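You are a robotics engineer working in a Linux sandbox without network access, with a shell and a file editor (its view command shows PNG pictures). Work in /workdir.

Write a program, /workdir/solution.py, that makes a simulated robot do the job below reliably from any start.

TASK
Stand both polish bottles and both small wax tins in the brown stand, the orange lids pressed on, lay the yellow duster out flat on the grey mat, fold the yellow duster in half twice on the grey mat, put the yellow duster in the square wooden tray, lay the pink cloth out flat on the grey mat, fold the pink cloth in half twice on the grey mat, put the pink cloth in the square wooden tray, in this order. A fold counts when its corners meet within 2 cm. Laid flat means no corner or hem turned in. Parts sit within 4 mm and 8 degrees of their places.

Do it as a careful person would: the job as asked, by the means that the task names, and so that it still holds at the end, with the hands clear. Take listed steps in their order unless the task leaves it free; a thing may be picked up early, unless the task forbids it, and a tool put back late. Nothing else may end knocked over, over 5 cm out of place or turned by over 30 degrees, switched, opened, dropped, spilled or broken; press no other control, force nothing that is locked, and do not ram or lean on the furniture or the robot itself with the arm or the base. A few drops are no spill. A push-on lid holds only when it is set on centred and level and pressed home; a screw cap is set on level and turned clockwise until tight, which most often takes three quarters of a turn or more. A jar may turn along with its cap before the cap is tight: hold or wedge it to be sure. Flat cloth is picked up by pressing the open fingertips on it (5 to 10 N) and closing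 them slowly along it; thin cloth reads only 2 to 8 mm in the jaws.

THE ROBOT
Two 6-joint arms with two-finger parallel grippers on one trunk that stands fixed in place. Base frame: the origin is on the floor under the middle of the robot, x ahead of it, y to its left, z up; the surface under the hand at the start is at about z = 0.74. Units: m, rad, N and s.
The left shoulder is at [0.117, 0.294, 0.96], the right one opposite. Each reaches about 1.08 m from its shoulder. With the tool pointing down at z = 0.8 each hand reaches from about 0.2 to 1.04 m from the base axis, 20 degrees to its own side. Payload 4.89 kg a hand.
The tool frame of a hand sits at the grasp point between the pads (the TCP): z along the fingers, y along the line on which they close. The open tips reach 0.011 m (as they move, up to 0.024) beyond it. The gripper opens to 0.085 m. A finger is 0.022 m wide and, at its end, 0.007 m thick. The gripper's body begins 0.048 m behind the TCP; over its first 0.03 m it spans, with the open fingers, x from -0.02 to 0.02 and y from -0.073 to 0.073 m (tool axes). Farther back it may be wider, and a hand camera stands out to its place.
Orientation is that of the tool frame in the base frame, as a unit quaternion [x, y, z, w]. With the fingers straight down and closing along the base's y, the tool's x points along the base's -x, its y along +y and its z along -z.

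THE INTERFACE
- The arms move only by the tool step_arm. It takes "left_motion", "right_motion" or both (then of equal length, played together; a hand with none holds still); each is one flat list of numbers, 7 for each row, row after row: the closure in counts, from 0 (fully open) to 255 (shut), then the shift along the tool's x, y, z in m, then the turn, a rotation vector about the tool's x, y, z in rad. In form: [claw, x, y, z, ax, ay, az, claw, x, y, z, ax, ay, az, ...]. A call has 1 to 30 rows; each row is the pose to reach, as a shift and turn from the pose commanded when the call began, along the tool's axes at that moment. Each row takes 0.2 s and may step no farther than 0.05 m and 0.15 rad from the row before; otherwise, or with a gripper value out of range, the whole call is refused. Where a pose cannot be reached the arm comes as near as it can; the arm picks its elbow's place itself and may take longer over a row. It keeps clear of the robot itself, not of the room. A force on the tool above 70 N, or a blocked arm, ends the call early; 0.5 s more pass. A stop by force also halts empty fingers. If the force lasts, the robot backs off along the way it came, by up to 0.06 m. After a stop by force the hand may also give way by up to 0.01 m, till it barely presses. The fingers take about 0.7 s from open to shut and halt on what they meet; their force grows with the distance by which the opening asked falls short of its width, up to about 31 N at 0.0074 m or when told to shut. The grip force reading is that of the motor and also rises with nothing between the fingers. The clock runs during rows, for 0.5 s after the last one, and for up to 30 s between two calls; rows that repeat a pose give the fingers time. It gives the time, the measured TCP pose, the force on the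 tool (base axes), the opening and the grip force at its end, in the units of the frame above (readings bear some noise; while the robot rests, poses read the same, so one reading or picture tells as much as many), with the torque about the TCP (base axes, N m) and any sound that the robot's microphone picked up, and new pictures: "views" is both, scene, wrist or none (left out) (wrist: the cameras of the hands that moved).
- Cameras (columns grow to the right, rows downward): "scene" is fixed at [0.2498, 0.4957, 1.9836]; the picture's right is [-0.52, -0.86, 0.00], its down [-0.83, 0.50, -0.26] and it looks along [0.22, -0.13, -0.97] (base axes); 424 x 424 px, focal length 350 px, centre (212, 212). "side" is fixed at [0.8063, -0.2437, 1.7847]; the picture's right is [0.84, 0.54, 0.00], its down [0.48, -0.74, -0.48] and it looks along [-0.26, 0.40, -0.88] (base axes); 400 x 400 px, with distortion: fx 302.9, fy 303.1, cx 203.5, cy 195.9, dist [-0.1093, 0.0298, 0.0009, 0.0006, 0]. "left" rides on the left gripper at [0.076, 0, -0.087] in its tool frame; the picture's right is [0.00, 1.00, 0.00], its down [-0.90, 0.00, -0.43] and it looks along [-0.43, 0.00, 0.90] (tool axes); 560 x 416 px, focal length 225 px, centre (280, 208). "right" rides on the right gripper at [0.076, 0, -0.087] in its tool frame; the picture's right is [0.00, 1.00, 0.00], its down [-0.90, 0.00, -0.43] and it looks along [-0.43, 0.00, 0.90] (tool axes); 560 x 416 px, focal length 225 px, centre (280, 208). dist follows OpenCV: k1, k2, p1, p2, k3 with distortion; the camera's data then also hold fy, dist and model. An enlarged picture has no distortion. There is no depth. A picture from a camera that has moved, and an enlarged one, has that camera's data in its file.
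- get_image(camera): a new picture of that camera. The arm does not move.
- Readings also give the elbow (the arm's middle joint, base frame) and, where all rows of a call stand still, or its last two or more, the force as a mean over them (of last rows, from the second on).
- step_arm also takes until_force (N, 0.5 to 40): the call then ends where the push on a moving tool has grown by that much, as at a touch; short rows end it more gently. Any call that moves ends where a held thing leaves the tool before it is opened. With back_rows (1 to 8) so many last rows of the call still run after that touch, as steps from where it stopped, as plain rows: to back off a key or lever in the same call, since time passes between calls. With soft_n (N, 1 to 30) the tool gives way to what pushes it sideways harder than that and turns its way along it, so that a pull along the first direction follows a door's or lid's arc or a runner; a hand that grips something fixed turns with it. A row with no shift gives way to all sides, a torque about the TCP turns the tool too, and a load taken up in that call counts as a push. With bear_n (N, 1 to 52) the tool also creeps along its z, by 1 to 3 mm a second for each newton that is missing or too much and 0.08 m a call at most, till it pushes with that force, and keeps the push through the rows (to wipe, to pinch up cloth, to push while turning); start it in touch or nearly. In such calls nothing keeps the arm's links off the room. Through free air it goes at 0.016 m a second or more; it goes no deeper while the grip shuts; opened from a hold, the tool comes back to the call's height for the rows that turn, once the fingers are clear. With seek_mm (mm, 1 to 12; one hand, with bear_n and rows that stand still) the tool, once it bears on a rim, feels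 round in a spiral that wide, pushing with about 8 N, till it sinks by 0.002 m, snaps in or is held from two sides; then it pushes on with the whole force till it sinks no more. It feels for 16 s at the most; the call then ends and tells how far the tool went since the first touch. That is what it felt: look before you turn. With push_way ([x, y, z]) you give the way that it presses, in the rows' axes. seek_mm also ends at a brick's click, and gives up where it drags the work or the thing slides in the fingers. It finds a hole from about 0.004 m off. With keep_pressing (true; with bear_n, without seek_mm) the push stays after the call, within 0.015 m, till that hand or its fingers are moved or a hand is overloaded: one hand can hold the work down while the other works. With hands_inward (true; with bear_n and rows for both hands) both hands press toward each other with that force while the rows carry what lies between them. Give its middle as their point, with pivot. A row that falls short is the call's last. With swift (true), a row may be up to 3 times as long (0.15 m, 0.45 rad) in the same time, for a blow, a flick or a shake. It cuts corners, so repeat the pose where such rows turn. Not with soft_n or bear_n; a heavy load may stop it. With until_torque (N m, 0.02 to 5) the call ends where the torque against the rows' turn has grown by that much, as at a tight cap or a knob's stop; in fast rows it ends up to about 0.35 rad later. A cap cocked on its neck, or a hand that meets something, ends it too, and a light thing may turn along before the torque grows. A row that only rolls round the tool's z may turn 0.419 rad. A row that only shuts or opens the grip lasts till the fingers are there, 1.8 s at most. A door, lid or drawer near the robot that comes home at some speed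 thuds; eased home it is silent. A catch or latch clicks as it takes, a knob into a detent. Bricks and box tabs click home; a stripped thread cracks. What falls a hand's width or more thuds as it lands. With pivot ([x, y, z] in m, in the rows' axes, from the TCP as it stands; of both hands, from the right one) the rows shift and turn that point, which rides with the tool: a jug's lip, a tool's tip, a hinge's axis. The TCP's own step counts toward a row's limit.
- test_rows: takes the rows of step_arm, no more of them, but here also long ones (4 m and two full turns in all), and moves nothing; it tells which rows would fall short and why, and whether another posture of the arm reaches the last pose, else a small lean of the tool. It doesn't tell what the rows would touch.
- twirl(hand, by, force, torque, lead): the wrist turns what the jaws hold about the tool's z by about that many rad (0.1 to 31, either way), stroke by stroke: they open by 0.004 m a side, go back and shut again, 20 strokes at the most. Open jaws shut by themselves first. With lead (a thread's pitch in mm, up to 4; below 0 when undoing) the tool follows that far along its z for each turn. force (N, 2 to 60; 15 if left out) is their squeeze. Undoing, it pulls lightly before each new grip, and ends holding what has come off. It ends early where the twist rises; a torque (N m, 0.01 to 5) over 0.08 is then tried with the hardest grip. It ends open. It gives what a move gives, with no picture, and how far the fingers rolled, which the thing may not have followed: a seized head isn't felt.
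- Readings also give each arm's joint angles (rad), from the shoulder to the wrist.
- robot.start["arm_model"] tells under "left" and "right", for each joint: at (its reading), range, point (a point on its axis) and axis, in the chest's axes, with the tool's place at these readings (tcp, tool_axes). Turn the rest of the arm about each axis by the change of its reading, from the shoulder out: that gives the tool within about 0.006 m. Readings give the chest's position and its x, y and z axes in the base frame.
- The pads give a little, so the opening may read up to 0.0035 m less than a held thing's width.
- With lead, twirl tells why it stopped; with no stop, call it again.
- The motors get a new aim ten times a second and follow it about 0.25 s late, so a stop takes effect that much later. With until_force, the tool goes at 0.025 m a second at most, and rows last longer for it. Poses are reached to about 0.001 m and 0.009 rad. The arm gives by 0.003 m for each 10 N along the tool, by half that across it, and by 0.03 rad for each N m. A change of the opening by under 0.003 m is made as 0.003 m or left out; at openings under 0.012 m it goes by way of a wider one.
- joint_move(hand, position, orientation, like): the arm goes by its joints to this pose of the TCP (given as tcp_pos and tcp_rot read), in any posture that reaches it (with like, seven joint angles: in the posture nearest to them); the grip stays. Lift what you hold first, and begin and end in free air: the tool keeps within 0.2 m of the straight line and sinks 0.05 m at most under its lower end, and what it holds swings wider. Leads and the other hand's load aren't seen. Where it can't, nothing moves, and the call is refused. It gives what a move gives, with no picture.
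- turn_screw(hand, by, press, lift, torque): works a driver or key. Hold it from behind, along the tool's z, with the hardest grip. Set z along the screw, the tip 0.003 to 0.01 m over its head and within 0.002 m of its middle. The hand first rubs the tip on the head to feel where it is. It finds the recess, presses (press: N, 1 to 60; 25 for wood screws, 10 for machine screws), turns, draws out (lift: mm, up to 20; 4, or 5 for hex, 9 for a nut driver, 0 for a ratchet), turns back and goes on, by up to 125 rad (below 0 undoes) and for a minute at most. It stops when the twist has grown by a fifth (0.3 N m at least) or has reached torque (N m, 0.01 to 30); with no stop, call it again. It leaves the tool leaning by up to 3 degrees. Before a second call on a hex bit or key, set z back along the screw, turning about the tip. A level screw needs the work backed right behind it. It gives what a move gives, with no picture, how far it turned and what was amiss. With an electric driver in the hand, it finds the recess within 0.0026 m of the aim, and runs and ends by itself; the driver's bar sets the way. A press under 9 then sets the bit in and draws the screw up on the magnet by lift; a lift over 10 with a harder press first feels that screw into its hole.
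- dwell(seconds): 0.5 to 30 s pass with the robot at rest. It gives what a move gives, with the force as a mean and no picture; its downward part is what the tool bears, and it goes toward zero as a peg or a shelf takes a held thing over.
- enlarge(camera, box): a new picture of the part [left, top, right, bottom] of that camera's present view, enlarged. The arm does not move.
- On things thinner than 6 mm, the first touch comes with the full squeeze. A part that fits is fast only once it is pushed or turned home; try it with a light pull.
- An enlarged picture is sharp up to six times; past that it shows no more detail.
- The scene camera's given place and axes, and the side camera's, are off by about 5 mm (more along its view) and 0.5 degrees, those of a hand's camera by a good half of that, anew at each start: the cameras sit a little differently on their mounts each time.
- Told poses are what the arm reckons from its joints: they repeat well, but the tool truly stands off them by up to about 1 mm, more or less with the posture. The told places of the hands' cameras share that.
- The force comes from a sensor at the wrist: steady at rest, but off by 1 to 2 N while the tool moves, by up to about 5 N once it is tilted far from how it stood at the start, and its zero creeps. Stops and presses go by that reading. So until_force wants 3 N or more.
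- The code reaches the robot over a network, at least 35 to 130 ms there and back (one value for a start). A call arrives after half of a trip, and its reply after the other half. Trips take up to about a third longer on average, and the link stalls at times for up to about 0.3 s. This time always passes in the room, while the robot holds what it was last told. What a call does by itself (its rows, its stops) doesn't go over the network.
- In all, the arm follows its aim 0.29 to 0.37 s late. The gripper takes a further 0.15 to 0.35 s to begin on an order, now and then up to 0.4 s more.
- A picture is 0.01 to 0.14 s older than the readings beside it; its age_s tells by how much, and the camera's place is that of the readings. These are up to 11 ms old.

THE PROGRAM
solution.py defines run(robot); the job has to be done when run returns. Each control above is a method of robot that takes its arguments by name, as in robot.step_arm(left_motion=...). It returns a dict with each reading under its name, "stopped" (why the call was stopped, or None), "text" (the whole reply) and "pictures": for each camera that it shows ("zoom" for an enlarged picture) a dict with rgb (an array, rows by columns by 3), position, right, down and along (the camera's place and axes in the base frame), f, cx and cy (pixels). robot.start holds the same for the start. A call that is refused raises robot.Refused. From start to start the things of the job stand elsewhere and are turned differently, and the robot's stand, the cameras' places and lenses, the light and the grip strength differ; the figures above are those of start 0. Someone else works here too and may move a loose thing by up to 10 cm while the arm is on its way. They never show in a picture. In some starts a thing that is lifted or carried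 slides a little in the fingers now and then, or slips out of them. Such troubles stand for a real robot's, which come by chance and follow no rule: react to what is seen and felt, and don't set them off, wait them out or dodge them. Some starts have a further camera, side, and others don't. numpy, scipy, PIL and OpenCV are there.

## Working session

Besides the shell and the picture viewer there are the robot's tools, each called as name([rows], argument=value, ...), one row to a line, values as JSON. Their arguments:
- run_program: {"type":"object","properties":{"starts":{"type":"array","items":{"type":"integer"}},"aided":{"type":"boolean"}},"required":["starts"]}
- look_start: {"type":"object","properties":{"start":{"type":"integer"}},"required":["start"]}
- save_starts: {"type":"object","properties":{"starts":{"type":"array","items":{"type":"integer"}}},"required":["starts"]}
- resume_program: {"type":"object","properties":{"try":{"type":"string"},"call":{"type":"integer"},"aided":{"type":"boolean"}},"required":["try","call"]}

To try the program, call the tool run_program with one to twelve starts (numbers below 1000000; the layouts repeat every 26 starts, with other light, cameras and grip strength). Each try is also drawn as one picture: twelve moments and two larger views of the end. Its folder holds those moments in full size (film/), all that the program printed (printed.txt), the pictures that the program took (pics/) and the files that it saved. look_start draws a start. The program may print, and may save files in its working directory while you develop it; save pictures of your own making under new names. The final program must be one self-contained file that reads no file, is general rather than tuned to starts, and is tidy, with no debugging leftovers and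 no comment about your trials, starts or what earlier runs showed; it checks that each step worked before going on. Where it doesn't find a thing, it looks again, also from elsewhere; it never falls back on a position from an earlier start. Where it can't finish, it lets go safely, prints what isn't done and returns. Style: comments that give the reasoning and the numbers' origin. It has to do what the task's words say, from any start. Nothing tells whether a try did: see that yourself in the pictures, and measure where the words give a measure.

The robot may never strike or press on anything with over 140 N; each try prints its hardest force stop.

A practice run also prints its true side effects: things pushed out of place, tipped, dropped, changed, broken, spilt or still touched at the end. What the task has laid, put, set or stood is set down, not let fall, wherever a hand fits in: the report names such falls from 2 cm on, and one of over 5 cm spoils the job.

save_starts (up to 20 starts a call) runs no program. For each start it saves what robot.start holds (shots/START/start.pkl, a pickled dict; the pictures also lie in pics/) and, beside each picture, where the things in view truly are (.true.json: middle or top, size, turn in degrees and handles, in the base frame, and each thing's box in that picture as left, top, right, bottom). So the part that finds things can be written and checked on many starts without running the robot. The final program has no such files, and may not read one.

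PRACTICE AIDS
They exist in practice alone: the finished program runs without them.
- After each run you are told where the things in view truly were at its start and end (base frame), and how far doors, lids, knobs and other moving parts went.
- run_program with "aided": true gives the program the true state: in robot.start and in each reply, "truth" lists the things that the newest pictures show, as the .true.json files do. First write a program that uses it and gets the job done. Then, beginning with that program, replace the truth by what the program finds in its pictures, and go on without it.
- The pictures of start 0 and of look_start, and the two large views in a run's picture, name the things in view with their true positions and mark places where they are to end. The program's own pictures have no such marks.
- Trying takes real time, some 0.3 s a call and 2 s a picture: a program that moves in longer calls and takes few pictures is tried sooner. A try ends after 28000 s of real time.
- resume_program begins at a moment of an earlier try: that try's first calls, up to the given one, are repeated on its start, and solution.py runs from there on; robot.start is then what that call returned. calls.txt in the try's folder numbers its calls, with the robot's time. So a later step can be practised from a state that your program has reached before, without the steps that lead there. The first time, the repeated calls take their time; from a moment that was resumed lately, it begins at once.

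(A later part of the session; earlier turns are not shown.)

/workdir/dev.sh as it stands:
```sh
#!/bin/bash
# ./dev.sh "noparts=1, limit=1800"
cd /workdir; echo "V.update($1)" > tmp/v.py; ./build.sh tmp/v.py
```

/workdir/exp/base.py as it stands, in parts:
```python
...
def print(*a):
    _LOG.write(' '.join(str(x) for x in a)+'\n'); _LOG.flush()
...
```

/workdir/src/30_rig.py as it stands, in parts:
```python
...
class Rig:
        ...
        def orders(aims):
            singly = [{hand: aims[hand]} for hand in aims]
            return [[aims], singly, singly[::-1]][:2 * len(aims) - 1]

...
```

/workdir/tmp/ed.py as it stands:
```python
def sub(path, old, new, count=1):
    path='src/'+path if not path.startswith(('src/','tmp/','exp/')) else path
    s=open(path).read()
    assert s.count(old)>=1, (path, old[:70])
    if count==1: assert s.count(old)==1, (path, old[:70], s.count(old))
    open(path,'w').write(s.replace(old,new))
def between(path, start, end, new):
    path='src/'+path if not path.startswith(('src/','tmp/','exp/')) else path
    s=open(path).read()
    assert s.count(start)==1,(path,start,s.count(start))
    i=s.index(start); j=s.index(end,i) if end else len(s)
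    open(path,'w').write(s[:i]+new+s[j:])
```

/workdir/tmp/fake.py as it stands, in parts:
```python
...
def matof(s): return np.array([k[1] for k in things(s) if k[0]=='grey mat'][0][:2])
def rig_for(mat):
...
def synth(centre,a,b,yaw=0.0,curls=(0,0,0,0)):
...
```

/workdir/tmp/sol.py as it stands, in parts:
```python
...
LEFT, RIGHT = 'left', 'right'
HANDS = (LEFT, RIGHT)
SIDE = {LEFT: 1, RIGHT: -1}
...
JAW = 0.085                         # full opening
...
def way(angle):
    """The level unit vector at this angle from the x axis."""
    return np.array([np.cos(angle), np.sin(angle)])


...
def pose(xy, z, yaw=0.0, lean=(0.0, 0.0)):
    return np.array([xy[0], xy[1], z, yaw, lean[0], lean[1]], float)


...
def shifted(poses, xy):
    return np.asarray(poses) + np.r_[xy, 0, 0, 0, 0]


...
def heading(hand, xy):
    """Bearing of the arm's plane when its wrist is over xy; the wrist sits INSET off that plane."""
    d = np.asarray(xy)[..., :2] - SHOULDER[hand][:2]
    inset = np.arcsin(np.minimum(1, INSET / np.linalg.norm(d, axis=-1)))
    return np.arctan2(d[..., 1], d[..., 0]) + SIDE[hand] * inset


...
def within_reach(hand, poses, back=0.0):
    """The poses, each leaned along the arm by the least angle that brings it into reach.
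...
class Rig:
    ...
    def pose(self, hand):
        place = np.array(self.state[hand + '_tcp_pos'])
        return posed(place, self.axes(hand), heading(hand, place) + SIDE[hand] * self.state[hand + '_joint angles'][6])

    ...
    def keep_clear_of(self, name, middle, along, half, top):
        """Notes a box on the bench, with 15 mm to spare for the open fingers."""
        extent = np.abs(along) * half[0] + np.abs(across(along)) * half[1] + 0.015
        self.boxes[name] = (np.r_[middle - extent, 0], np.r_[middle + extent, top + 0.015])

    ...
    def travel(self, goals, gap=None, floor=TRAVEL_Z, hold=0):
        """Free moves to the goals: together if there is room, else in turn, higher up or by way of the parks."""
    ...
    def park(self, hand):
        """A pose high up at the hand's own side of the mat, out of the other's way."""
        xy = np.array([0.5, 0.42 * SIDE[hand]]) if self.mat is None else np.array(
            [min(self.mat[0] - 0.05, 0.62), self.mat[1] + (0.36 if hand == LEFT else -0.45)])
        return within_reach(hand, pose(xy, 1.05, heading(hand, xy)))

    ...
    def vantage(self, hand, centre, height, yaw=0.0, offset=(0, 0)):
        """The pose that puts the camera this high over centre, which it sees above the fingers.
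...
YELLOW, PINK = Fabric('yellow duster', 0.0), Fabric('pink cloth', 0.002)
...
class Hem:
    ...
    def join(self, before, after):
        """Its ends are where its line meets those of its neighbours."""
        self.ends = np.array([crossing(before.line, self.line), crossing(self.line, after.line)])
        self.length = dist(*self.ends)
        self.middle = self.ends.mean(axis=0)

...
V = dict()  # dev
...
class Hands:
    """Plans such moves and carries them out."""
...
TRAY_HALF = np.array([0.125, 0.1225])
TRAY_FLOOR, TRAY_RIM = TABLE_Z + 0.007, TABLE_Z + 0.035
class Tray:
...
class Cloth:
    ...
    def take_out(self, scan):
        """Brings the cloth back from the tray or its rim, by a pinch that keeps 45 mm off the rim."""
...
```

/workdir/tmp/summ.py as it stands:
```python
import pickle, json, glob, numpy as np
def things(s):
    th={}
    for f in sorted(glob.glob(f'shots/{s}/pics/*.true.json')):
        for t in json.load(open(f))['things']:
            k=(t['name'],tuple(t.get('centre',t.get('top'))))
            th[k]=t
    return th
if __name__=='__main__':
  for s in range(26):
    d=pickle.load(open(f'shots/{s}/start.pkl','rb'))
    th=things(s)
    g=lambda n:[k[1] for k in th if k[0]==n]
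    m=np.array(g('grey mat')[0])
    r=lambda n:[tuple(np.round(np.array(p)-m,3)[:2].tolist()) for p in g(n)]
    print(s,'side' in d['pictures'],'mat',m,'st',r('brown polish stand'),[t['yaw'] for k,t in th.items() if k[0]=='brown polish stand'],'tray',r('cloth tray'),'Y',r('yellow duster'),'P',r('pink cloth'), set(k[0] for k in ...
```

```bash
cd /workdir; cat src/55_hands.py; cat tmp/t40.py
```

```text
# ---------------------------------------------------------------------------------------------
# Moves with cloth. Their poses give the fingertips: their middle, and their lowest edge's height.
# ---------------------------------------------------------------------------------------------
TIPS = tip_reach(0.0)
BLADE = 0.029           # pushed at its edge, the cloth stands up in the jaws from about this far in
PLEAT = 0.016           # the jaws' opening at which a pleat has risen fully
RELEASE_Z = 0.016       # let go this high, a fingertip meets the standing hem with some leverage
# Shut on nothing the jaws read up to 1.2 mm; on one layer from 1.6, on two 2.3, on four 3.2 mm.
ONE_LAYER, FOUR_LAYERS = 0.0014, 0.0029
V = dict()  # dev


@dataclass
class Grip:
    """A pinch: the middle of the open jaws, and the line of closing, which points into the cloth."""
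    xy: np.ndarray
    inward: np.ndarray
    gap: float
    force: float = 6.0      # with which the fingertips bear down
    tilt: float = 0.0       # the inner finger is the lower one by this angle
    least: float = ONE_LAYER    # what the shut jaws have to read
    most: float = JAW
    pleat: float = 0.0      # with both fingers on flat cloth: the opening at which bearing down ends
    hump: float = 0.0       # how much cloth a first stroke gathers, to make a taller pleat

    def holds(self, reading):
        return self.least <= reading <= self.most


def edge_grip(edge, inward, depth=BLADE, **options):
    """One finger comes down on the cloth and the other on the mat, 7 mm off the edge."""
    gap = depth + 0.007
    return Grip(edge + (depth - gap / 2) * inward, inward, gap, **options)


def sole(poses, gap):
    """How far the lowest edge of leaning fingertips lies under their middle."""
    return np.abs(frames(poses)[:, 2, :2]) @ [0.011, gap / 2 + 0.007]


def lay_curve(length, drag):
    """(ground covered, height) for laying down a cloth that hangs this long.

    At first the lower edge just trails, which unrolls it.
    """
    return np.array([[0, length + 0.025], [0.15 * drag, length + 0.002], [drag, 0.88 * length],
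                     [0.4 * length + 0.93 * drag, 0.54 * length + 0.011],
                     [length + 0.82 * drag, RELEASE_Z + 0.012], [length + drag + 0.005, RELEASE_Z]])


@dataclass
class Plan:
    """A move with cloth for one hand or two: from the pinches up, and then down to the release."""
    grips: dict
    starts: dict
    up: dict
    down: dict
    pull: np.ndarray        # the way that the hands go at the end
    turn: float = 0.0       # by how much the cloth is turned on the way
    hem: bool = False       # whether a hem is held, which has to be stroked down at the end
    fold: bool = False      # whether a pleat is held, which the front finger has to slip out from under
    tip: float = 0.0        # by how much the fingers point backward on the way down

    def leads(self, side):
        """Whether that side of the cloth, as it lies now, is to the fore on the way down."""
        return turned(side, self.turn) @ self.pull > 0

    def leave(self, end):
        """The open fingers' way from the release on. A hem keeps the bend that it had in the jaws;
        the rear finger lays it over and presses it."""
        half = max(grip.gap for grip in self.grips.values()) / 2
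        steps = ([(half, RELEASE_Z - 0.003), (half + 0.010, 0.008), (half + 0.015, 0.004), (half + 0.015, -0.006)] if self.hem
                 else [(0.025, RELEASE_Z + 0.02)] if self.fold else [])
        return [at_height(shifted(end, run * self.pull), MAT_Z + z) for run, z in steps]

    def whole(self):
        """All its poses, from a place over and beside the pinches on. Two hands may not get any
        farther apart than they began, so their way down is gone through that way as well."""
        paths = {}
        for hand, start in self.starts.items():
            down = [*self.down[hand], *self.leave(self.down[hand][-1])[:3]]
            paths[hand] = [*self.approach(hand), start, *self.up[hand], *down]
            if len(self.starts) == 2 and self.widening() > 0.01:
                paths[hand] += list(shifted(down[::-1], self.up[hand][-1][:2] - down[0][:2]))
        return paths

    def widening(self):
        return dist(self.down[LEFT][0][:2], self.down[RIGHT][0][:2]) - dist(self.starts[LEFT][:2], self.starts[RIGHT][:2])

    def approach(self, hand):
        outward = self.starts[hand][:2] - np.mean([q[:2] for q in self.starts.values()], axis=0)
        aside = unit(outward) * np.clip(0.13 - np.linalg.norm(outward), 0, 0.05)
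        return shifted(raised(self.starts[hand], 0.11), aside), raised(self.starts[hand], 0.05)


class Hands:
    """Plans such moves and carries them out."""

    def __init__(self, rig):
        self.rig = rig
        self.chance = np.random.default_rng(0)      # varies near-equal choices, so no dead end repeats

    # ----- planning

    def pinch_poses(self, hand, grip, turn=0.0, lean=(0, 0)):
        """The fingertips' poses for a grip, either way round. They lean as near as they can to
        lean, but only about the line of closing, so that both tips stay on the ground."""
        neutral = heading(hand, grip.xy) - turn / 2
        first = neutral + wrap(bearing(grip.inward) - np.pi / 2 - neutral, np.pi)
        found = []
        for yaw in (first, first - np.pi * np.sign(first - neutral + 1e-9)):
            leans = way(yaw) @ lean + np.array([0, 1, -1, 2, -2, 3, -3, 4, -4, 5, -5]) * 0.11
            poses = np.array([pose(grip.xy, MAT_Z, yaw, by * way(yaw) - grip.tilt * grip.inward)
                              for by in leans if abs(by) < 0.6])
            arms = [Posture(hand, backed(q, TIPS)) for q in (poses, raised(poses, 0.05))]
            good = np.all([arm.in_reach() for arm in arms], axis=0)
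            good &= arms[0].room(self.rig.corner, self.rig.boxes.values()) > 0.006
            found += list(poses[good][:1])
        return found

    def tool_paths(self, paths, step, gap=None):
        """Dense paths of the TCPs for waypoints of the fingertips."""
        dense = {hand: within_reach(hand, path, TIPS) for hand, path in blend(paths, step).items()}
        for hand, path in dense.items():
            path[:, 2] += sole(path, self.rig.opening[hand] if gap is None else gap)
        return dense

    def strain(self, plan):
        """What speaks against a plan: lean, wrist roll, or no room at all."""
        for paths, step in ((plan.down, 1.0), (plan.whole(), 0.09))[not plan.fold:]:    # the quick test first
            dense = self.tool_paths(paths, step, 0.0)
            if self.rig.clearance(dense, {hand: self.rig.park(hand) for hand in HANDS}) < 0.006:
                return np.inf
        leans = [np.linalg.norm(path[:, 4:], axis=1).max() for path in dense.values()]
        rolls = [np.abs(Posture(hand, path).roll).max() for hand, path in dense.items()]
        return sum(leans) + 2 * max(0, max(leans) - 0.5) + 0.1 * sum(rolls)

    def easiest(self, options):
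        """Of (handicap, plan) pairs the plan with the least handicap and strain, or None."""
        ranked = []
        for handicap, plan in options:
            least = sum(np.linalg.norm(q[4:]) + 0.1 * max(abs(heading(hand, p) - p[3]) for p in (q, plan.down[hand][-1]))
                        for hand, q in plan.starts.items())
            handicap += 0.05 * self.chance.normal()
            ranked.append((handicap + least, handicap, plan))
        best = (np.inf, None)
        for bound, handicap, plan in sorted(ranked, key=lambda option: option[0])[:600]:
            if bound < best[0]:
                best = min(best, (handicap + self.strain(plan), plan), key=lambda option: option[0])
        note('  plans', len(ranked), round(best[0], 2))  # dev
        return best[1]

    def slides(self, grip, slide, turn=0.0):
        """Ways for either hand to bear on the cloth at the grip, turn it and slide it along the ground."""
        for hand in HANDS:
            for start in self.pinch_poses(hand, grip, turn):
                path = [pose(grip.xy, MAT_Z, start[3] + by, turned(start[4:], by)) for by in (turn / 2, turn) if turn]
                path.append(shifted(path[-1] if turn else start, slide))
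                # A lean along the line of closing, for the sake of reach, would lift one fingertip.
                rock = np.abs((within_reach(hand, path, TIPS) - path)[:, 4:] @ turned(grip.inward, turn)).max()
                yield 0.6 * dist(self.rig.pose(hand)[:3], start[:3]) + 4 * rock, Plan(
                    {hand: grip}, {hand: start}, {hand: []}, {hand: path}, unit(slide), turn)

    def hangs(self, grips, curve, width, line, pull, tip=0.0):
        """Ways to lift a cloth by the grips (given by hand), let it hang over line and lay it down
        by the curve along pull. Two hands end up abreast, width apart, and lean away from each
        other as need be. With tip the fingers point backward by that angle on the way down."""
        middle = np.mean([grip.xy for grip in grips.values()], axis=0)
        fold = any(grip.pleat or grip.hump for grip in grips.values())
        if len(grips) == 2:
            now = bearing(grips[LEFT].xy - grips[RIGHT].xy)
            turns = [wrap(bearing(then) - now) for then in (across(pull), -across(pull))
                     if min(np.sin(now), then[1]) > -0.75]      # else the arms would cross
            turns = [turn for turn in turns if abs(turn) < 2.0]
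            leans = (0, 0.2, 0.28, 0.35) if fold else (0, 0.2, 0.35)
        else:
            (hand, grip), = grips.items()
            now, turns, leans = 0, [wrap(bearing(pull) - bearing(sense * grip.inward)) for sense in (1, -1)], [0]
        for turn, apart in itertools.product(turns, leans):
            outs = {hand: (len(grips) - 1) * SIDE[hand] * way(now) for hand in grips}
            ways = [self.pinch_poses(hand, grip, turn, -apart * outs[hand]) for hand, grip in grips.items()]
            for starts in itertools.product(*ways):
                plan = Plan(grips, dict(zip(grips, starts)), {}, {}, pull, turn, hem=not fold, fold=fold, tip=tip)
                for hand, start in plan.starts.items():
                    grip, out = grips[hand], outs[hand]
                    lean = -apart * out
                    yaw = start[3] + turn - wrap(start[3] + turn - bearing(across(pull)), np.pi)
                    plan.up[hand] = [pose(middle + t * (line - middle) + dist(grip.xy, middle) * turned(out, t * turn),
                                          MAT_Z + (curve[0, 1] + 0.035 if t else 0.7 * curve[0, 1] + 0.012),
                                          start[3] + t * (yaw - start[3]), turned(lean, t * turn)) for t in np.linspace(0, 1, 7)]
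                    plan.down[hand] = [tipped(pose(line + run * pull + width / 2 * turned(out, turn), MAT_Z + z, yaw, turned(lean, turn)),
                                              -tip * (1 if z > 0.04 else 0.5) * pull) for run, z in curve]
                yield 0.15 * abs(turn) + apart, plan

    # ----- acting

    def tips(self, hand):
        q = self.rig.pose(hand)
        return raised(backed(q, -TIPS), -sole(q, self.rig.opening[hand])[0])

    def go(self, paths, step=0.04, **options):
        """Moves the fingertips on from where they are. A cloth that slips out is not chased: the
        move ends as planned, over the mat, and the next look shows what has become of it."""
        paths = {hand: [self.tips(hand), *np.atleast_2d(path)] for hand, path in paths.items()}
        return self.rig.move(self.tool_paths(paths, step), step=0.049, despite_loss=True, **options)

    def hover(self, plan, gap):
        rig, hands = self.rig, list(plan.starts)
        goals = {hand: rig.park(hand) for hand in HANDS}
        goals.update({hand: within_reach(hand, plan.approach(hand)[0], TIPS) for hand in hands})
        rig.travel(goals, gap, floor=0.88)
        self.go({hand: plan.approach(hand)[1] for hand in hands})

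    def press(self, poses, force):
        """Comes down on the cloth gently and bears on it."""
        rig = self.rig
        self.go({hand: raised(q, -0.004) for hand, q in poses.items()}, 0.005, until_force=4)
        if any(self.tips(hand)[2] > MAT_Z + 0.024 for hand in poses):
            raise Trouble('the fingers have met something above the cloth')
        rig.move({hand: rig.pose(hand) for hand in poses}, hold=2, despite_loss=True, bear_n=force)

    def jaws(self, hands, gaps, rise=0.0, **options):
        """Takes the jaws through these openings, a row each, with the hands in place or raised."""
        rig = self.rig
        rig.move({hand: [np.r_[raised(rig.pose(hand), rise), gap] for gap in gaps] for hand in hands}, despite_loss=True, **options)

    def pinch(self, plan):
        """Presses the open fingertips down, shuts them slowly and checks the catch a little higher."""
        rig, grip = self.rig, next(iter(plan.grips.values()))
        self.hover(plan, grip.gap)
        self.press(plan.starts, grip.force)
        self.peek(plan, 'pressed')  # dev
        note('  bear', rig.state['time'], [(float(self.tips(h)[2].round(4)), float(rig.force(h)[2])) for h in plan.starts])  # dev
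        if grip.hump:
            self.jaws(plan.starts, grip.gap - grip.hump * np.array([0.25, 0.5, 0.75, 1, 1]), bear_n=grip.force)
            self.jaws(plan.starts, (grip.gap - grip.hump, grip.gap, grip.gap), 0.009)
            self.press(plan.starts, grip.force)
        if grip.pleat:      # once it stands, fingers that bore down any longer would drag it askew
            self.jaws(plan.starts, np.linspace(grip.gap, grip.pleat, 6)[1:], bear_n=grip.force)
            self.jaws(plan.starts, (grip.pleat, grip.pleat, grip.pleat / 2, 0, 0), 0.004)
        else:
            self.jaws(plan.starts, (*np.linspace(grip.gap, 0.01, 7)[1:], 0, 0), bear_n=grip.force)
        note('  shut', rig.state['time'], [(float(self.tips(h)[2].round(4)), float(rig.force(h)[2]), rig.gap(h)) for h, g in plan.grips.items()])  # dev
        self.go({hand: [raised(self.tips(hand), z) for z in (0.004, 0.008, 0.012, 0.025)] for hand in plan.starts})
        note('  lifted', rig.state['time'], [(rig.gap(h), rig.state[h + '_grip_force']) for h in plan.starts])  # dev
        self.peek(plan, 'lifted')  # dev
        if not all(grip.holds(rig.gap(hand)) for hand, grip in plan.grips.items()):
            self.go({hand: at_height(self.tips(hand), MAT_Z + RELEASE_Z) for hand in plan.starts})
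            raise Trouble('a pinch caught too little or too much')

    def peek(self, plan, tag=''):  # dev
        if not V.get('peek'): return  # dev
        hand = V.get('peeker') if V.get('peeker') in plan.starts else list(plan.starts)[0]; im = self.rig.look(hand, [100, 60, 460, 328]).rgb[:, :, ::-1]  # dev
        cv2.imwrite('peek_%s_%03d_%s.jpg' % (V['tag'], V.setdefault('n', 0), tag), cv2.resize(im, (360, 268), interpolation=cv2.INTER_AREA)); V['n'] += 1  # dev
        t = next((t for t in self.rig.truth or [] if t['name'] == V.get('name')), None)  # dev
        mid = self.tips(hand)[:3] * [1, 1, 0] + [0, 0, MAT_Z]; ax = turned(plan.pull, -plan.turn) if tag in ('pressed', 'risen', 'lifted') else plan.pull  # dev
        if t: note('    @', tag, ((np.array(t['own_corners']) - mid) @ np.array([[*ax, 0], [*across(ax), 0], [0, 0, 1]]).T * 1000).round().astype(int).tolist())  # dev

    def stretch(self, plan):
        """Draws the hands apart till the cloth between them is taut, and fits the way down to that."""
        self.go({hand: at_height(plan.down[hand][0], self.tips(hand)[2]) for hand in HANDS}, 0.003, until_force=3)
        line = self.tips(LEFT)[:2] - self.tips(RIGHT)[:2]
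        narrower = dist(plan.down[LEFT][0][:2], plan.down[RIGHT][0][:2]) - np.linalg.norm(line) + 0.003
        note('  stretch', self.rig.state['time'], np.linalg.norm(line), narrower, [(self.rig.force(h), self.rig.gap(h)) for h in HANDS])  # dev
        for hand in HANDS:
            plan.down[hand] = shifted(plan.down[hand], -SIDE[hand] * narrower / 2 * unit(line))

    def release(self, plan):
        """Leaves what has been laid down."""
        rig, hands = self.rig, list(plan.starts)
        note('  laid', rig.state['time'], [rig.gap(h) for h in hands])  # dev
        self.peek(plan, 'laid')  # dev
        rig.set_gap(hands, max(grip.gap for grip in plan.grips.values()), despite_loss=True)
        if plan.hem:
            self.go({hand: plan.leave(self.tips(hand)) for hand in hands}, 0.005, until_force=4)
        elif plan.fold:
            self.go({hand: plan.leave(self.tips(hand)) for hand in hands}, 0.01)
        rig.withdraw(hands, 0.09)

    def drag(self, plan):
        """Slides the cloth as it lies: the pads grip it better than the mat does."""
        (hand, grip), = plan.grips.items()
        self.hover(plan, grip.gap)
        self.press(plan.starts, grip.force)
        path = self.tool_paths({hand: [plan.starts[hand], *plan.down[hand]]}, 0.012)[hand]
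        sunk = self.tips(hand)[2] - MAT_Z
        self.rig.move({hand: raised(path, sunk)}, despite_loss=True, bear_n=grip.force)
        self.rig.withdraw([hand], 0.07)

    def iron(self, plan):
        """The inner finger pins the cloth and stays put; the outer one, as the jaws open and the
        hand follows, lays back what is turned over."""
        (hand, grip), = plan.grips.items()
        self.hover(plan, grip.gap)
        self.press(plan.starts, grip.force)
        start, rows = self.rig.pose(hand), []
        for run in np.arange(0.002, dist(plan.down[hand][-1][:2], grip.xy) + 0.0005, 0.002):
            gap = grip.gap + 2 * run
            rise = tip_reach(gap) - tip_reach(grip.gap) + np.sin(grip.tilt) * run
            rows.append(np.r_[backed(shifted(start, run * plan.pull), rise), gap])
        self.rig.move({hand: rows}, despite_loss=True, bear_n=grip.force)
        self.peek(plan)  # dev
        self.rig.withdraw([hand], 0.07)

    def let_go(self, safe):
        """After trouble: brings what may hang from the hands down toward a safe place, and leaves."""
        rig = self.rig
        shut = [hand for hand in HANDS if rig.opening[hand] < 0.01 and rig.gap(hand) >= ONE_LAYER]
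        if shut and min(self.tips(hand)[2] for hand in shut) > MAT_Z + 0.04:
            to_safe = safe - np.mean([self.tips(hand)[:2] for hand in shut], axis=0)
            for share in (1, 0.5, 0):
                over = {hand: shifted(self.tips(hand), share * to_safe) for hand in shut}
                paths = {hand: [self.tips(hand), q, at_height(q, MAT_Z + 0.03)] for hand, q in over.items()}
                if rig.clearance(self.tool_paths(paths, 0.04)) > -0.005:
                    with suppress(Trouble):
                        self.go({hand: path[1:] for hand, path in paths.items()})
                    break
        for hand in HANDS:
            with suppress(Trouble):
                if rig.opening[hand] < 0.03:
                    rig.set_gap([hand], 0.04, despite_loss=True)
            with suppress(Trouble):
                if rig.pose(hand)[2] < 0.85:
                    rig.withdraw([hand], 0.09)
from fake import *
import traceback
out=[]
sol.note=lambda *a: out.append(' '.join(map(str,a))) if not str(a[0]).startswith((' ',)) else None
Hands.peek=lambda *a: None
cv2.imwrite=lambda *a: None
V['tag']='x'; Cloth.misfit=lambda s,sc: 0.01
for s in map(int,sys.argv[1:]):
    mat=matof(s); print('==',s,mat)
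    for rep in range(1):
        rig=rig_for(mat); tray=Tray(rig); tray.middle,tray.along=mat+[0.2-0.04*rep,-0.43],way(1.48+0.18*rep)
        tray.find=lambda: rig.travel({LEFT: rig.park(LEFT), RIGHT: rig.vantage(RIGHT, tray.middle, 0.42, heading(RIGHT, tray.middle))}, JAW, hold=2)
        rig.truth=[]
        h=Hands(rig); h.chance=np.random.default_rng(s); rg=np.random.default_rng(s+rep*100)
        c=Cloth(rig,h,tray,PINK); out.clear(); T=time.time(); c.place=c.site
        curls=rg.choice([0.003,0.003,0.014],4)
        try:
            for k in range(12):
                n=len(c.open_sides)
                if n==0: sc=synth(c.place,0.292,0.313,0.05+rep*np.pi/2,curls)
                elif n==1: sc=synth(c.place,0.157,0.293,bearing(c.open_sides[0]))
                else: sc=synth(c.place,0.156,0.146,bearing(c.open_sides[0]))
                if n: out.append('%s'%c.on_mat(sc.outline))
                if c.advance(sc): out.append('DONE'); break
        except Trouble as e: out.append('TROUBLE %s'%e)
        except Exception: traceback.print_exc()
        print('  ',' | '.join(re.sub(r'\[array.*','',x.strip()).replace(' ','')[:70] for x in out),'%.1fs'%(time.time()-T),flush=True)
```

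```bash
cd /workdir; cat src/30_rig.py; cat src/90_run.py | head -20
```

```text
# ---------------------------------------------------------------------------------------------
# The robot: moves, looks and what it has learnt about its cameras and the bench
# ---------------------------------------------------------------------------------------------
TRAVEL_Z = 0.93     # the fingertips clear the bottles in the stand (0.84) by 6 cm


class Rig:
    def __init__(self, robot):
        self.robot = robot
        self.state = robot.start
        self.opening = {hand: JAW for hand in HANDS}
        self.mount = {hand: np.zeros(6) for hand in HANDS}
        self.grey = {}      # the mat's colour as each hand's camera sees it
        self.pressed = False
        self.snaps = 0
        self.caution = 0.0  # more room that is asked for after the robot has balked at a free move
        self.mat = None
        self.corner = np.array([np.inf, np.inf])    # where the two walls meet
        self.boxes = {}     # things to keep clear of, each as its lowest and its highest corner

    # ----- readings

    def axes(self, hand):
        return Rotation.from_quat(self.state[hand + '_tcp_rot']).as_matrix()

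    def pose(self, hand):
        place = np.array(self.state[hand + '_tcp_pos'])
        return posed(place, self.axes(hand), heading(hand, place) + SIDE[hand] * self.state[hand + '_joint angles'][6])

    def gap(self, hand):
        return self.state[hand + '_finger_gap']

    def force(self, hand):
        return np.array(self.state.get(hand + '_mean force', self.state[hand + '_wrist_force']))

    def on_bench(self, xy, margin=0.0):
        return np.all((BENCH[0] - margin < xy - self.mat) & (xy - self.mat < BENCH[1] + margin), axis=-1)

    # ----- moving

    def clearance(self, paths, resting=None):
        """The least room to walls, bench and other arm along dense paths; below 0 if out of reach.
        A hand with no path stays where it is, or at its resting pose if one is given."""
        poses = {**(resting or {hand: self.pose(hand) for hand in HANDS}), **paths}
        arms = {hand: Posture(hand, poses[hand]) for hand in HANDS}
        if not all(arms[hand].in_reach().all() for hand in paths):
            return -1.0
        return min([arms[LEFT].gap_to(arms[RIGHT]).min()]
                   + [arms[hand].room(self.corner, self.boxes.values()).min() for hand in paths])

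    def move(self, paths, gap=None, step=0.045, hold=0, despite_loss=False, **options):
        """Takes each hand through its waypoints and returns why it stopped, if asked to stop.

        A waypoint is a pose, or a pose with the opening as a seventh number. gap is an opening to
        go to on the way to the first waypoint, hold a number of rows to stand still at the end.
        With despite_loss the move goes on to its end even if a held thing leaves the fingers.
        """
        full = {}
        for hand, path in paths.items():
            full[hand] = [np.r_[self.pose(hand), self.opening[hand]]]
            for q in np.atleast_2d(path) if np.ndim(path[0]) == 0 else path:
                opening = q[6] if len(q) > 6 else full[hand][-1][6] if gap is None else gap
                full[hand].append(np.r_[q[:6], opening])
            full[hand] += full[hand][-1:] * hold
        rows = blend(full, step)
        while len(next(iter(rows.values()))):
            ends = {hand: rows[hand][:30][-1] for hand in rows}
            shift = max(dist(self.pose(hand)[:3], ends[hand][:3]) for hand in rows)
            motions = {hand + '_motion': self._rows(hand, rows[hand][:30]) for hand in rows}
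            try:
                self.state = self.robot.step_arm(**motions, **options)
            except self.robot.Refused as refusal:
                raise Trouble(str(refusal)) from refusal
            ex = [l for l in self.state['text'].split('\n') if not l.startswith(('time', 'left_', 'right_', 'chest', 'left joints', 'right joints', 'pictures')) and 'changed by as much' not in l]  # dev
            if ex: note('  !!', self.state['time'], ex)  # dev
            self.opening.update({hand: ends[hand][6] for hand in rows})
            self.snaps += any('snap' in line for line in self.state['text'].split('\n') if 'heard' in line)
            stopped = self.state['stopped']
            if stopped and 'as much as was asked' in stopped:
                return stopped
            lost = stopped and despite_loss and re.search(r'row (\d+).*left the tool', stopped)
            if stopped and not lost:
                raise Trouble(stopped)
            # A press leaves the hand's aim up to 2 cm under its place, so the next lift ends low.
            limit = 0.03 if self.pressed else 0.012
            self.pressed = 'bear_n' in options or (self.pressed and shift < 0.01)
            if not (self.pressed or lost) and any(dist(self.pose(hand)[:3], ends[hand][:3]) > limit for hand in rows):
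                raise Trouble('a hand fell short of its pose')
            done = int(lost[1]) - 1 if lost else 30
            rows = blend({hand: [np.r_[self.pose(hand), self.opening[hand]], *rows[hand][done:]] for hand in rows}, 0.049)
        return None

    def _rows(self, hand, poses):
        """Poses as step_arm rows: shifts and turns from the present pose, in the tool's axes."""
        axes = self.axes(hand)
        shift = (poses[:, :3] - self.state[hand + '_tcp_pos']) @ axes
        turn = Rotation.from_matrix(axes.T @ frames(poses)).as_rotvec()
        closure = np.clip(255 * (1 - poses[:, 6] / JAW), 0, 255)
        return np.column_stack([closure, shift, turn]).ravel().tolist()

    def set_gap(self, hands, gap, **options):
        return self.move({hand: self.pose(hand) for hand in hands}, gap, **options)

    def withdraw(self, hands, by):
        """Takes empty hands straight up. Leaving a pressed thing can be told as its loss, which is no matter."""
        self.move({hand: within_reach(hand, [raised(self.pose(hand), z) for z in (by / 2, by)]) for hand in hands},
                  despite_loss=True)

    def keep_clear_of(self, name, middle, along, half, top):
        """Notes a box on the bench, with 15 mm to spare for the open fingers."""
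        extent = np.abs(along) * half[0] + np.abs(across(along)) * half[1] + 0.015
        self.boxes[name] = (np.r_[middle - extent, 0], np.r_[middle + extent, top + 0.015])

    @staticmethod
    def route(starts, goals, floor):
        """Dense paths to the goals that rise to floor first and come down from it last."""
        paths = {}
        for hand, goal in goals.items():
            here = starts[hand]
            far = dist(here[:2], goal[:2]) > 0.02 or abs(here[3] - goal[3]) > 0.2
            low = floor if far else 0
            paths[hand] = [here, at_height(here, max(here[2], low)), at_height(goal, max(goal[2], low)), goal]
        dense = blend(paths)
        moving = np.any([np.abs(np.diff(np.vstack([paths[hand][0], dense[hand]]), axis=0)).max(axis=1) > 1e-6
                         for hand in goals], axis=0)
        moving[-1] = True
        return {hand: within_reach(hand, dense[hand][moving]) for hand in goals}

    def travel(self, goals, gap=None, floor=TRAVEL_Z, hold=0):
        """Free moves to the goals: together if there is room, else in turn, higher up or by way of the parks."""
        def orders(aims):
            singly = [{hand: aims[hand]} for hand in aims]
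            return [[aims], singly, singly[::-1]][:2 * len(aims) - 1]

        self.get_clear()
        best = (-0.015, None)       # the balls stand out from the true arm by more than that
        detours = [[]] + orders({hand: self.park(hand) for hand in HANDS})
        if len(goals) == 2:
            # The hands turn while they are still well apart.
            apart = 0.13 * unit(goals[LEFT][:2] - goals[RIGHT][:2])
            wide = {hand: within_reach(hand, shifted(raised(goals[hand], 0.05), SIDE[hand] * apart)) for hand in HANDS}
            detours += [detour + order for detour in detours[:2] for order in orders(wide)]
        for detour, height, order in itertools.product(detours, (floor, 1.02), orders(goals)):
            here, legs, room = {hand: self.pose(hand) for hand in HANDS}, [], np.inf
            for aims in detour + order:
                legs.append(self.route(here, aims, height))
                room = min(room, self.clearance(legs[-1], here))
                here.update({hand: path[-1] for hand, path in legs[-1].items()})
            best = max(best, (room, legs), key=lambda option: option[0])
            if room > 0.005 + self.caution:
                break
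        if best[1] is None:
            raise Trouble('there is no clear way for the hands')
        if best[0] < 0.005 or len(best[1]) > 1: note('  travel', round(best[0], 3), len(best[1]))  # dev
        try:
            for paths in best[1]:
                self.move(paths, gap, 0.049, hold)
        except Trouble:
            self.caution += 0.02
            self.get_clear()
            raise
        self.caution = max(0.0, self.caution - 0.005)

    def get_clear(self):
        """Steps out of a tight spot, from which no free move would pass the test."""
        barred = set()
        for _ in range(6):
            here = {hand: self.pose(hand) for hand in HANDS}
            if not -1 < self.clearance(here) < 0.003 + self.caution:
                return
            steps = {(hand, k): within_reach(hand, shifted(raised(here[hand], 0.02), 0.03 * way(k * np.pi / 4)))
                     for hand in HANDS for k in range(8) if (hand, k) not in barred}
            hand, k = max(steps, key=lambda key: self.clearance({**here, key[0]: steps[key]}))
            note('  getclear', self.clearance(here), hand, k)  # dev
            try:
                self.move({hand: steps[hand, k]})
            except Trouble:
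                barred.add((hand, k))

    def park(self, hand):
        """A pose high up at the hand's own side of the mat, out of the other's way."""
        xy = np.array([0.5, 0.42 * SIDE[hand]]) if self.mat is None else np.array(
            [min(self.mat[0] - 0.05, 0.62), self.mat[1] + (0.36 if hand == LEFT else -0.45)])
        return within_reach(hand, pose(xy, 1.05, heading(hand, xy)))

    # ----- looking

    def look(self, hand, box=None):
        """A picture from a hand's camera, enlarged to the pixel box if one is given."""
        if box is None:
            reply = self.robot.get_image(camera=hand)
        else:
            reply = self.robot.enlarge(camera=hand, box=[int(round(n)) for n in box])
        self.truth = reply.get('truth')  # dev
        return View(reply['pictures'][hand if box is None else 'zoom'], self.mount[hand])

    def look_at(self, hand, centre, half, z=MAT_Z):
        """An enlarged picture of the box round centre, from where the hand stands."""
        axes = self.axes(hand)
        camera = axes @ CAMERA_AXES.T
        local = np.array([[*(centre + half * np.array(signs)), z] for signs in itertools.product((-1, 1), repeat=2)])
        local = (local - self.state[hand + '_tcp_pos'] - axes @ CAMERA_AT) @ camera
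        if hand not in self.robot.start.setdefault('pictures', {}): self.robot.start['pictures'][hand] = self.look(hand).picture  # dev
        told = self.robot.start['pictures'][hand]
        pixels = told['f'] * local[:, :2] / np.maximum(local[:, 2:], 0.02) + [told['cx'], told['cy']]
        size = np.array(told['rgb'].shape[1::-1])
        low = np.clip(pixels.min(axis=0), 0, size - 60)
        return self.look(hand, [*low, *np.clip(pixels.max(axis=0), low + 60, size)])

    def vantage(self, hand, centre, height, yaw=0.0, offset=(0, 0)):
        """The pose that puts the camera this high over centre, which it sees above the fingers.
        Near a wall the hand keeps off and looks on from the side."""
        q = pose(centre, MAT_Z + height - 0.087, yaw)
        for _ in range(4):
            axes = frames(q)[0]
            sight = axes @ CLEAR_SIGHT
            camera = np.r_[centre + np.asarray(offset), MAT_Z] + sight * height / sight[2]
            goal = np.r_[camera - axes @ CAMERA_AT, q[3:]]
            reached = within_reach(hand, goal)
            q = np.r_[goal[:4], (goal[4:] + reached[4:]) / 2]
        for _ in range(4):
            arm = Posture(hand, reached)
            room = (self.corner - arm.centres[0, :, :2] - arm.RADII[:, None]).min(axis=0)
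            reached[:2] -= np.clip(0.02 - room, 0, 0.1)
        return within_reach(hand, reached)

    # ----- getting to know the place

    def survey(self):
        """Finds the mat, calibrates both hand cameras on it and takes its grey as their white."""
        start = self.robot.start['pictures']
        views = [View(start[name], self.mount.get(name)) for name in ('scene', *HANDS) if name in start]
        self.mat = find_mat(views)
        for hand in HANDS:
            if self.mat is None:
                self.travel({hand: raised(self.pose(hand), 0.12)}, JAW, hold=1)
                views.append(self.look(hand))
                self.mat = find_mat(views)
        if self.mat is None:
            raise Trouble('the mat was not found')
        self.corner = self.mat + WALLS
        for hand in HANDS:
            self.travel({h: self.park(h) for h in HANDS if h != hand})
            views = self.calibrate(hand)
            if hand == LEFT:
                self.travel({LEFT: self.vantage(LEFT, self.mat - [0.05, 0], 0.5)}, hold=1)
                closer = find_mat([self.look(LEFT)] + views)
                if closer is not None and dist(closer, self.mat) < 0.04:
                    self.mat, self.corner = closer, closer + WALLS

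    def calibrate(self, hand):
        # The part of the mat nearest to the arm, but not so near that the arm is cramped.
        spot = np.clip(SHOULDER[hand][:2] + [0.5, 0], self.mat - MAT_HALF + 0.13, self.mat + MAT_HALF - 0.13)
        psi = heading(hand, spot)
        # Turns reveal the camera's offset, shifts its roll and height, two heights its tilt.
        stations = [(0.30, -1.2, (0, 0)), (0.20, -0.5, (0, 0.03)), (0.20, 0.5, (0, -0.03)),
                    (0.30, 1.2, (0, 0)), (0.32, 0, (-0.05, 0.07)), (0.32, 0, (-0.05, -0.07))]
        pictures = []
        for _ in range(2):
            for height, turn, offset in stations:
                goal = self.vantage(hand, spot, height, psi + turn, offset)
                if self.clearance({hand: goal}) > 0.01:
                    self.travel({hand: goal}, JAW, floor=0.85, hold=2)
                    pictures.append(self.look(hand).picture)
            fit = fit_mount(pictures, self.mat)
            if fit is not None and fit[1] < 0.0006:
                self.mount[hand] = fit[0]
                break
            spot = spot + 0.05 * unit(self.mat - spot)
        pickle.dump((pictures, self.mat), open('cal_%s.pkl' % hand, 'wb'))  # dev
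        views = [View(p, self.mount[hand]) for p in pictures]
        patch = Grid(spot, 0.06, 0.004)
        self.grey[hand] = np.median([patch.draw(v, v.rgb, MAT_Z) for v in views], axis=(0, 1, 2))
        return views



# ---------------------------------------------------------------------------------------------
# The job
# ---------------------------------------------------------------------------------------------
PATIENCE = 26000    # s of real time, of the 28000 that the job may take


def run(robot):
    deadline = time.time() + PATIENCE
    deadline = time.time() + V.get('limit', 3300)  # dev
    rig = Rig(robot)
    hands = Hands(rig)
    hands.chance = np.random.default_rng(int(robot.start['pictures']['scene']['position'][0] * 1e5))  # dev
    if V.get('mixed'): V['haste'] = 0.0 if hands.chance.random() < 0.3 else 0.04; note('HASTE', V['haste'])  # dev
    try:
        rig.survey()
        pickle.dump((rig.mount, rig.grey, rig.mat), open('rig.pkl', 'wb'))  # dev
        tray = Tray(rig)
        tray.find()
```

```bash
cd /workdir; export PYTHONPATH=$PYTHONPATH:tmp; cat tmp/fake.py; cat > tmp/t65.py <<'E'
from fake import *
import traceback
out=[]
sol.note=lambda *a: out.append(' '.join(map(str,a)))
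Hands.peek=lambda *a: None
cv2.imwrite=lambda *a: None
V['tag']='x'
for s in map(int,sys.argv[1:]):
    mat=matof(s); print('==',s,mat)
    rig=rig_for(mat); tray=Tray(rig); tray.middle,tray.along=mat+[0.18,-0.415],way(1.48)
    tray.find=lambda: rig.travel({LEFT: rig.park(LEFT), RIGHT: rig.vantage(RIGHT, tray.middle, 0.42, heading(RIGHT, tray.middle))}, JAW, hold=2)
    rig.keep_clear_of('tray', tray.middle, tray.along, TRAY_HALF, TRAY_RIM)
    rig.truth=[]
    h=Hands(rig); c=Cloth(rig,h,tray,PINK); out.clear(); T=time.time(); c.place=tray.middle
    c.open_sides=[way(0),way(np.pi/2)]
    try:
        c.take_out(synth(c.place,0.156,0.146,0))
    except Exception: traceback.print_exc(); print({k:rig.pose(k).round(3) for k in HANDS})
    print('  ',' | '.join(x.strip()[:60] for x in out if not x.startswith(('  bear','  shut','  lift','  laid'))),'%.1fs'%(time.time()-T),flush=True)
E
timeout 100 python3 tmp/t65.py 0 2 19 13 2>&1 | tail -50
```

```text
import sys,pickle,time,glob; sys.path.insert(0,'tmp')
from sol import *
import sol
from summ import things
class FakeRobot:
    class Refused(Exception): pass
    def __init__(s):
        s.p={LEFT:np.array([0.45,0.5,1.05]),RIGHT:np.array([0.5,-0.3,1.05])}
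        s.R={h:DOWN.copy() for h in HANDS}; s.yaw={h:0.0 for h in HANDS}; s.g={h:JAW for h in HANDS}; s.t=0; s.calls=0; s.trace=[]
        s.start=s.read(None)
    def read(s,stopped):
        d=dict(time=round(s.t,1),text='',stopped=stopped)
        for h in HANDS:
            d[h+'_tcp_pos']=list(s.p[h]); d[h+'_tcp_rot']=list(Rotation.from_matrix(s.R[h]).as_quat())
            d[h+'_wrist_force']=[0,0,0]; d[h+'_finger_gap']=max(s.g[h],0.004); d[h+'_grip_force']=0
            d[h+'_joint angles']=[0]*6+[SIDE[h]*(s.yaw[h]-heading(h,s.p[h]))]
        return d
    def step_arm(s,left_motion=None,right_motion=None,until_force=None,bear_n=None,**o):
        m={h:np.reshape(x,(-1,7)) for h,x in ((LEFT,left_motion),(RIGHT,right_motion)) if x is not None}
        n={len(x) for x in m.values()}; assert len(n)==1 and max(n)<=30
        p0={h:s.p[h].copy() for h in m}; R0={h:s.R[h].copy() for h in m}
        s.calls+=1; s.t+=0.6
        for i in range(max(n)):
            s.t+=0.2
            for h,rows in m.items():
                p=p0[h]+R0[h]@rows[i,1:4]; R=R0[h]@Rotation.from_rotvec(rows[i,4:]).as_matrix()
                if dist(p,s.p[h])>0.05 or Rotation.from_matrix(R@s.R[h].T).magnitude()>0.15: raise s.Refused('step too long %s %s'%(dist(p,s.p[h]),Rotation.from_matrix(R@s.R[h].T).magnitude()))
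                s.yaw[h]+=wrap(bearing(-R[:2,0])-s.yaw[h]); s.p[h]=p; s.R[h]=R; s.g[h]=JAW*(1-rows[i,0]/255)
                s.trace.append((h,p.copy(),s.yaw[h],s.g[h]))
            if until_force and any((s.p[h]+s.R[h][:,2]*tip_reach(s.g[h]))[2]<MAT_Z+0.002 for h in m): return s.read('the force has changed by as much as was asked')
        return s.read(None)
def load(f,shift=None):
    d=pickle.load(open(f'runs/{f}.pkl','rb')); fab=YELLOW if d['name'][0]=='y' else PINK
    views=[dict(p) for p in d['views']]; c=np.array(d['centre'])
    if shift is not None:
        for p in views: p['position']=np.array(p['position'])+np.r_[shift,0]
        c=c+shift
    return Scan([View(p,d['mount']) for p in views],d['grey'],fab,c,d.get('half',0.26),d.get('floor',MAT_Z)),d
def matof(s): return np.array([k[1] for k in things(s) if k[0]=='grey mat'][0][:2])
def rig_for(mat):
    rig=Rig(FakeRobot()); rig.mat=mat; rig.corner=mat+WALLS
    st=mat+[-0.015,-0.411]
    rig.keep_clear_of('stand', st, way(np.pi / 2), STAND_HALF, SEAT[LID] + LID.height)
    rig.keep_clear_of('bottles', st + [0, -0.07], way(np.pi / 2), (0.045, 0.012), SEAT[BOTTLE] + BOTTLE.height - 0.006)
    rig.keep_clear_of('tray', mat+[0.18,-0.415], way(np.pi/2), TRAY_HALF, TRAY_RIM)
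    rig.robot.p={h:rig.park(h)[:3] for h in HANDS}; rig.robot.R={h:frames(rig.park(h))[0] for h in HANDS}; rig.robot.yaw={h:rig.park(h)[3] for h in HANDS}
    rig.state=rig.robot.read(None)
    return rig
sol.note=lambda *a: print(*a) if not str(a[0]).startswith(('  bear','  shut','  lifted','  laid','  ironed','  stretch','  !!','  plans')) else None
Cloth.show=lambda *a: None
def synth(centre,a,b,yaw=0.0,curls=(0,0,0,0)):
    from types import SimpleNamespace as NS
    sc=Scan.__new__(Scan); sc.grid=g=Grid(centre,0.26,0.001); sc.fabric=YELLOW
    d=g.points()-centre
    sc.mask,contour=largest_patch((np.abs(d@way(yaw))<a/2)&(np.abs(d@across(way(yaw)))<b/2))
    sc.height=np.where(sc.mask,0.0015,0).astype(np.float32); sc.trust=np.ones(sc.mask.shape); sc.area=a*b; sc.middle=np.array(centre)
    sc.trace(contour); sc.corners=sc.find_corners()
    sc.__dict__['tips']=[NS(xy=h.ends[0],curl=c,short=0.001,turned_in=False,height=c) for h,c in zip(sc.hems,curls)]
    return sc
== 0 [0.605 0.405]
   TAKEOUT | !! 2.4 [''] | plans 16 0.35 | ONE ['left'] [0. 1.] 0.05 0.8 False | !! 7.0 [''] | !! 8.0 [''] | !! 10.8 [''] | !! 12.0 [''] | !! 14.2 [''] | !! 15.6 [''] | !! 21.2 [''] | !! 22.8 [''] | !! 27.2 [''] | !! 28.0 [''] | !! 31.2 [''] | !! 32.4 [''] 0.1s
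== 2 [0.555 0.505]
   TAKEOUT | !! 2.4 [''] | plans 16 0.18 | ONE ['left'] [0. 1.] 0.05 0.8 False | !! 7.0 [''] | !! 8.0 [''] | !! 10.8 [''] | !! 12.0 [''] | !! 14.2 [''] | !! 15.6 [''] | !! 21.0 [''] | !! 22.6 [''] | !! 27.0 [''] | !! 27.8 [''] | !! 31.0 [''] | !! 32.2 [''] 0.1s
== 19 [0.505 0.355]
   TAKEOUT | !! 2.4 [''] | plans 14 0.22 | ONE ['left'] [0. 1.] 0.05 0.8 False | !! 7.0 [''] | !! 8.0 [''] | !! 10.8 [''] | !! 12.0 [''] | !! 14.2 [''] | !! 15.6 [''] | !! 21.0 [''] | !! 22.6 [''] | !! 27.0 [''] | !! 27.8 [''] | !! 31.0 [''] | !! 32.2 [''] 0.1s
== 13 [0.855 0.005]
   TAKEOUT | !! 2.8 [''] | plans 0 inf | plans 0 inf | plans 0 inf | plans 8 1.15 | ONE ['right'] [0. 1.] 0.05 -0.7 False | !! 5.6 [''] | !! 6.6 [''] | !! 9.4 [''] | !! 10.6 [''] | !! 12.8 [''] | !! 14.2 [''] | !! 20.0 [''] | !! 21.6 [''] | !! 26.0 [''] | !! 26.8 [''] | !! 30.2 [''] | !! 31.4 [''] 0.1s
```

```bash
cd /workdir; export PYTHONPATH=$PYTHONPATH:tmp; sed -e "s/except Trouble as e: out.append('TROUBLE %s'%e)/except Trouble as e: traceback.print_exc(); print({k:rig.pose(k).round(3) for k in HANDS}, rig.clearance({k:rig.pose(k) for k in HANDS}))/" -e "s/for k in range(12):/c.open_sides=[way(0),way(np.pi\/2)]; c.stage=PACKET; c.place=c.packet_site\n            for k in range(6):/" tmp/t40.py > tmp/t66.py; timeout 60 python3 tmp/t66.py 0 2>&1 | tail -30
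```

```text
Traceback (most recent call last):
  File "/workdir/tmp/t66.py", line 25, in <module>
    if c.advance(sc): out.append('DONE'); break
       ~~~~~~~~~^^^^
  File "/workdir/tmp/sol.py", line 1893, in advance
    self.take_out(scan)
    ~~~~~~~~~~~~~^^^^^^
  File "/workdir/tmp/sol.py", line 2440, in take_out
    self.tray.find()
    ~~~~~~~~~~~~~~^^
  File "/workdir/tmp/t66.py", line 12, in <lambda>
    tray.find=lambda: rig.travel({LEFT: rig.park(LEFT), RIGHT: rig.vantage(RIGHT, tray.middle, 0.42, heading(RIGHT, tray.middle))}, JAW, hold=2)
                      ~~~~~~~~~~^^^^^^^^^^^^^^^^^^^^^^^^^^^^^^^^^^^^^^^^^^^^^^^^^^^^^^^^^^^^^^^^^^^^^^^^^^^^^^^^^^^^^^^^^^^^^^^^^^^^^^^^^^^^^^^^
  File "/workdir/tmp/sol.py", line 586, in travel
    raise Trouble('there is no clear way for the hands')
sol.Trouble: there is no clear way for the hands
== 0 [0.605 0.405]
{'left': array([ 0.798, -0.103,  0.877, -0.091,  0.054, -0.027]), 'right': array([ 0.555, -0.045,  1.05 ,  0.431,  0.   ,  0.   ])} 0.00930878780046547
   True | SHIFT['left'][0.205-0.015]-0.09 | True | STOW | False | FORCED | TAKEOUT 0.6s
```

```bash
cd /workdir; export PYTHONPATH=$PYTHONPATH:tmp; grep -l "no clear way" runs/07*/log.txt | head; python3 - <<'E'
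from ed import *
sub('src/30_rig.py','''            detours += [detour + order for detour in detours[:2] for order in orders(wide)]
''','''            detours += [detour + order for detour in detours[:2] for order in orders(wide)]
        # An arm that reaches far across may be barred in by the other one's parked hand.
        detours += [[{hand: within_reach(hand, shifted(self.park(hand), (0, 0.18 * SIDE[hand])))}] for hand in HANDS]
''')
E
./dev.sh "limit=4000, haste=0.0, retake=1"; cat >> tmp/t66.py <<'E'
E
timeout 60 python3 tmp/t66.py 0 3 2>&1 | tail -30
```

```text
runs/077_start209/log.txt
== 0 [0.605 0.405]
   True | SHIFT['left'][0.205-0.015]-0.09 | True | STOW | False | FORCED | TAKEOUT | ONE['left'][0.1.]0.050.9False | FOLD1tip1.1curls[14,3,3,3]upper[3,3][-0.710.71]0.73 | True | SHIFT['left'][0.005-0.105]-0.79 | True | FOLD2tip1.1excess0.0[-1.0.]-0.0 18.6s
== 3 [0.605 0.355]
   True | SHIFT['left'][0.205-0.015]-0.09 | True | STOW | False | DONE 0.2s
```

```bash
cd /workdir; grep -B6 -A4 "no clear way" runs/077_start209/log.txt | cut -c1-200 | head -40; python3 -c "
used=set(range(0,35))|{36,44,45,53,59}|set(range(100,128))|set(range(129,140))|{148,149,153,157,158,159,160,161,163,166,167,174,175,176,179,183}|set(range(208,217))|{220,227,231,234,235,236,238,239,241,242,244,245,252,253,254}
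print([(s,s%26) for s in range(260,286)])"
```

```text
NUDGE [-0.19   0.021]
  plans 14 0.3
scan y 15 717.5 2154 area 0.0327 open 0.38 e1 59 e2 275 [0.0, 0.45, 0.96, 0.0] [[0.618, -0.015, 0.743], [0.636, 0.237, 0.747], [0.61, 0.26, 0.753], [0.621, 0.042, 0.756]]
  flaws 0.001 [(0.179, 168), (0.175, -163), (0.163, 175), (0.097, -50)]
  plans 68 3.56
PAIR 0.62 True 0.12 [1. 0.] flip 0.34
TROUBLE there is no clear way for the hands
scan y 16 727.9 2172 area 0.0327 open 0.38 e1 59 e2 275 [0.0, 0.04, 0.98, 0.0, 0.0] [[0.618, -0.015, 0.743], [0.636, 0.237, 0.747], [0.61, 0.26, 0.753], [0.621, 0.042, 0.756]]
  flaws 0.001 [(0.175, 169), (0.175, -161), (0.165, 176), (0.099, -50)]
  plans 16 0.42
ONE ['left'] [0. 1.] 0.05 -1.6 False
[(260, 0), (261, 1), (262, 2), (263, 3), (264, 4), (265, 5), (266, 6), (267, 7), (268, 8), (269, 9), (270, 10), (271, 11), (272, 12), (273, 13), (274, 14), (275, 15), (276, 16), (277, 17), (278, 18), (279, 19), (280, 20), (281, 21), (282, 22), (283, 23), (284, 24), (285, 25)]
```

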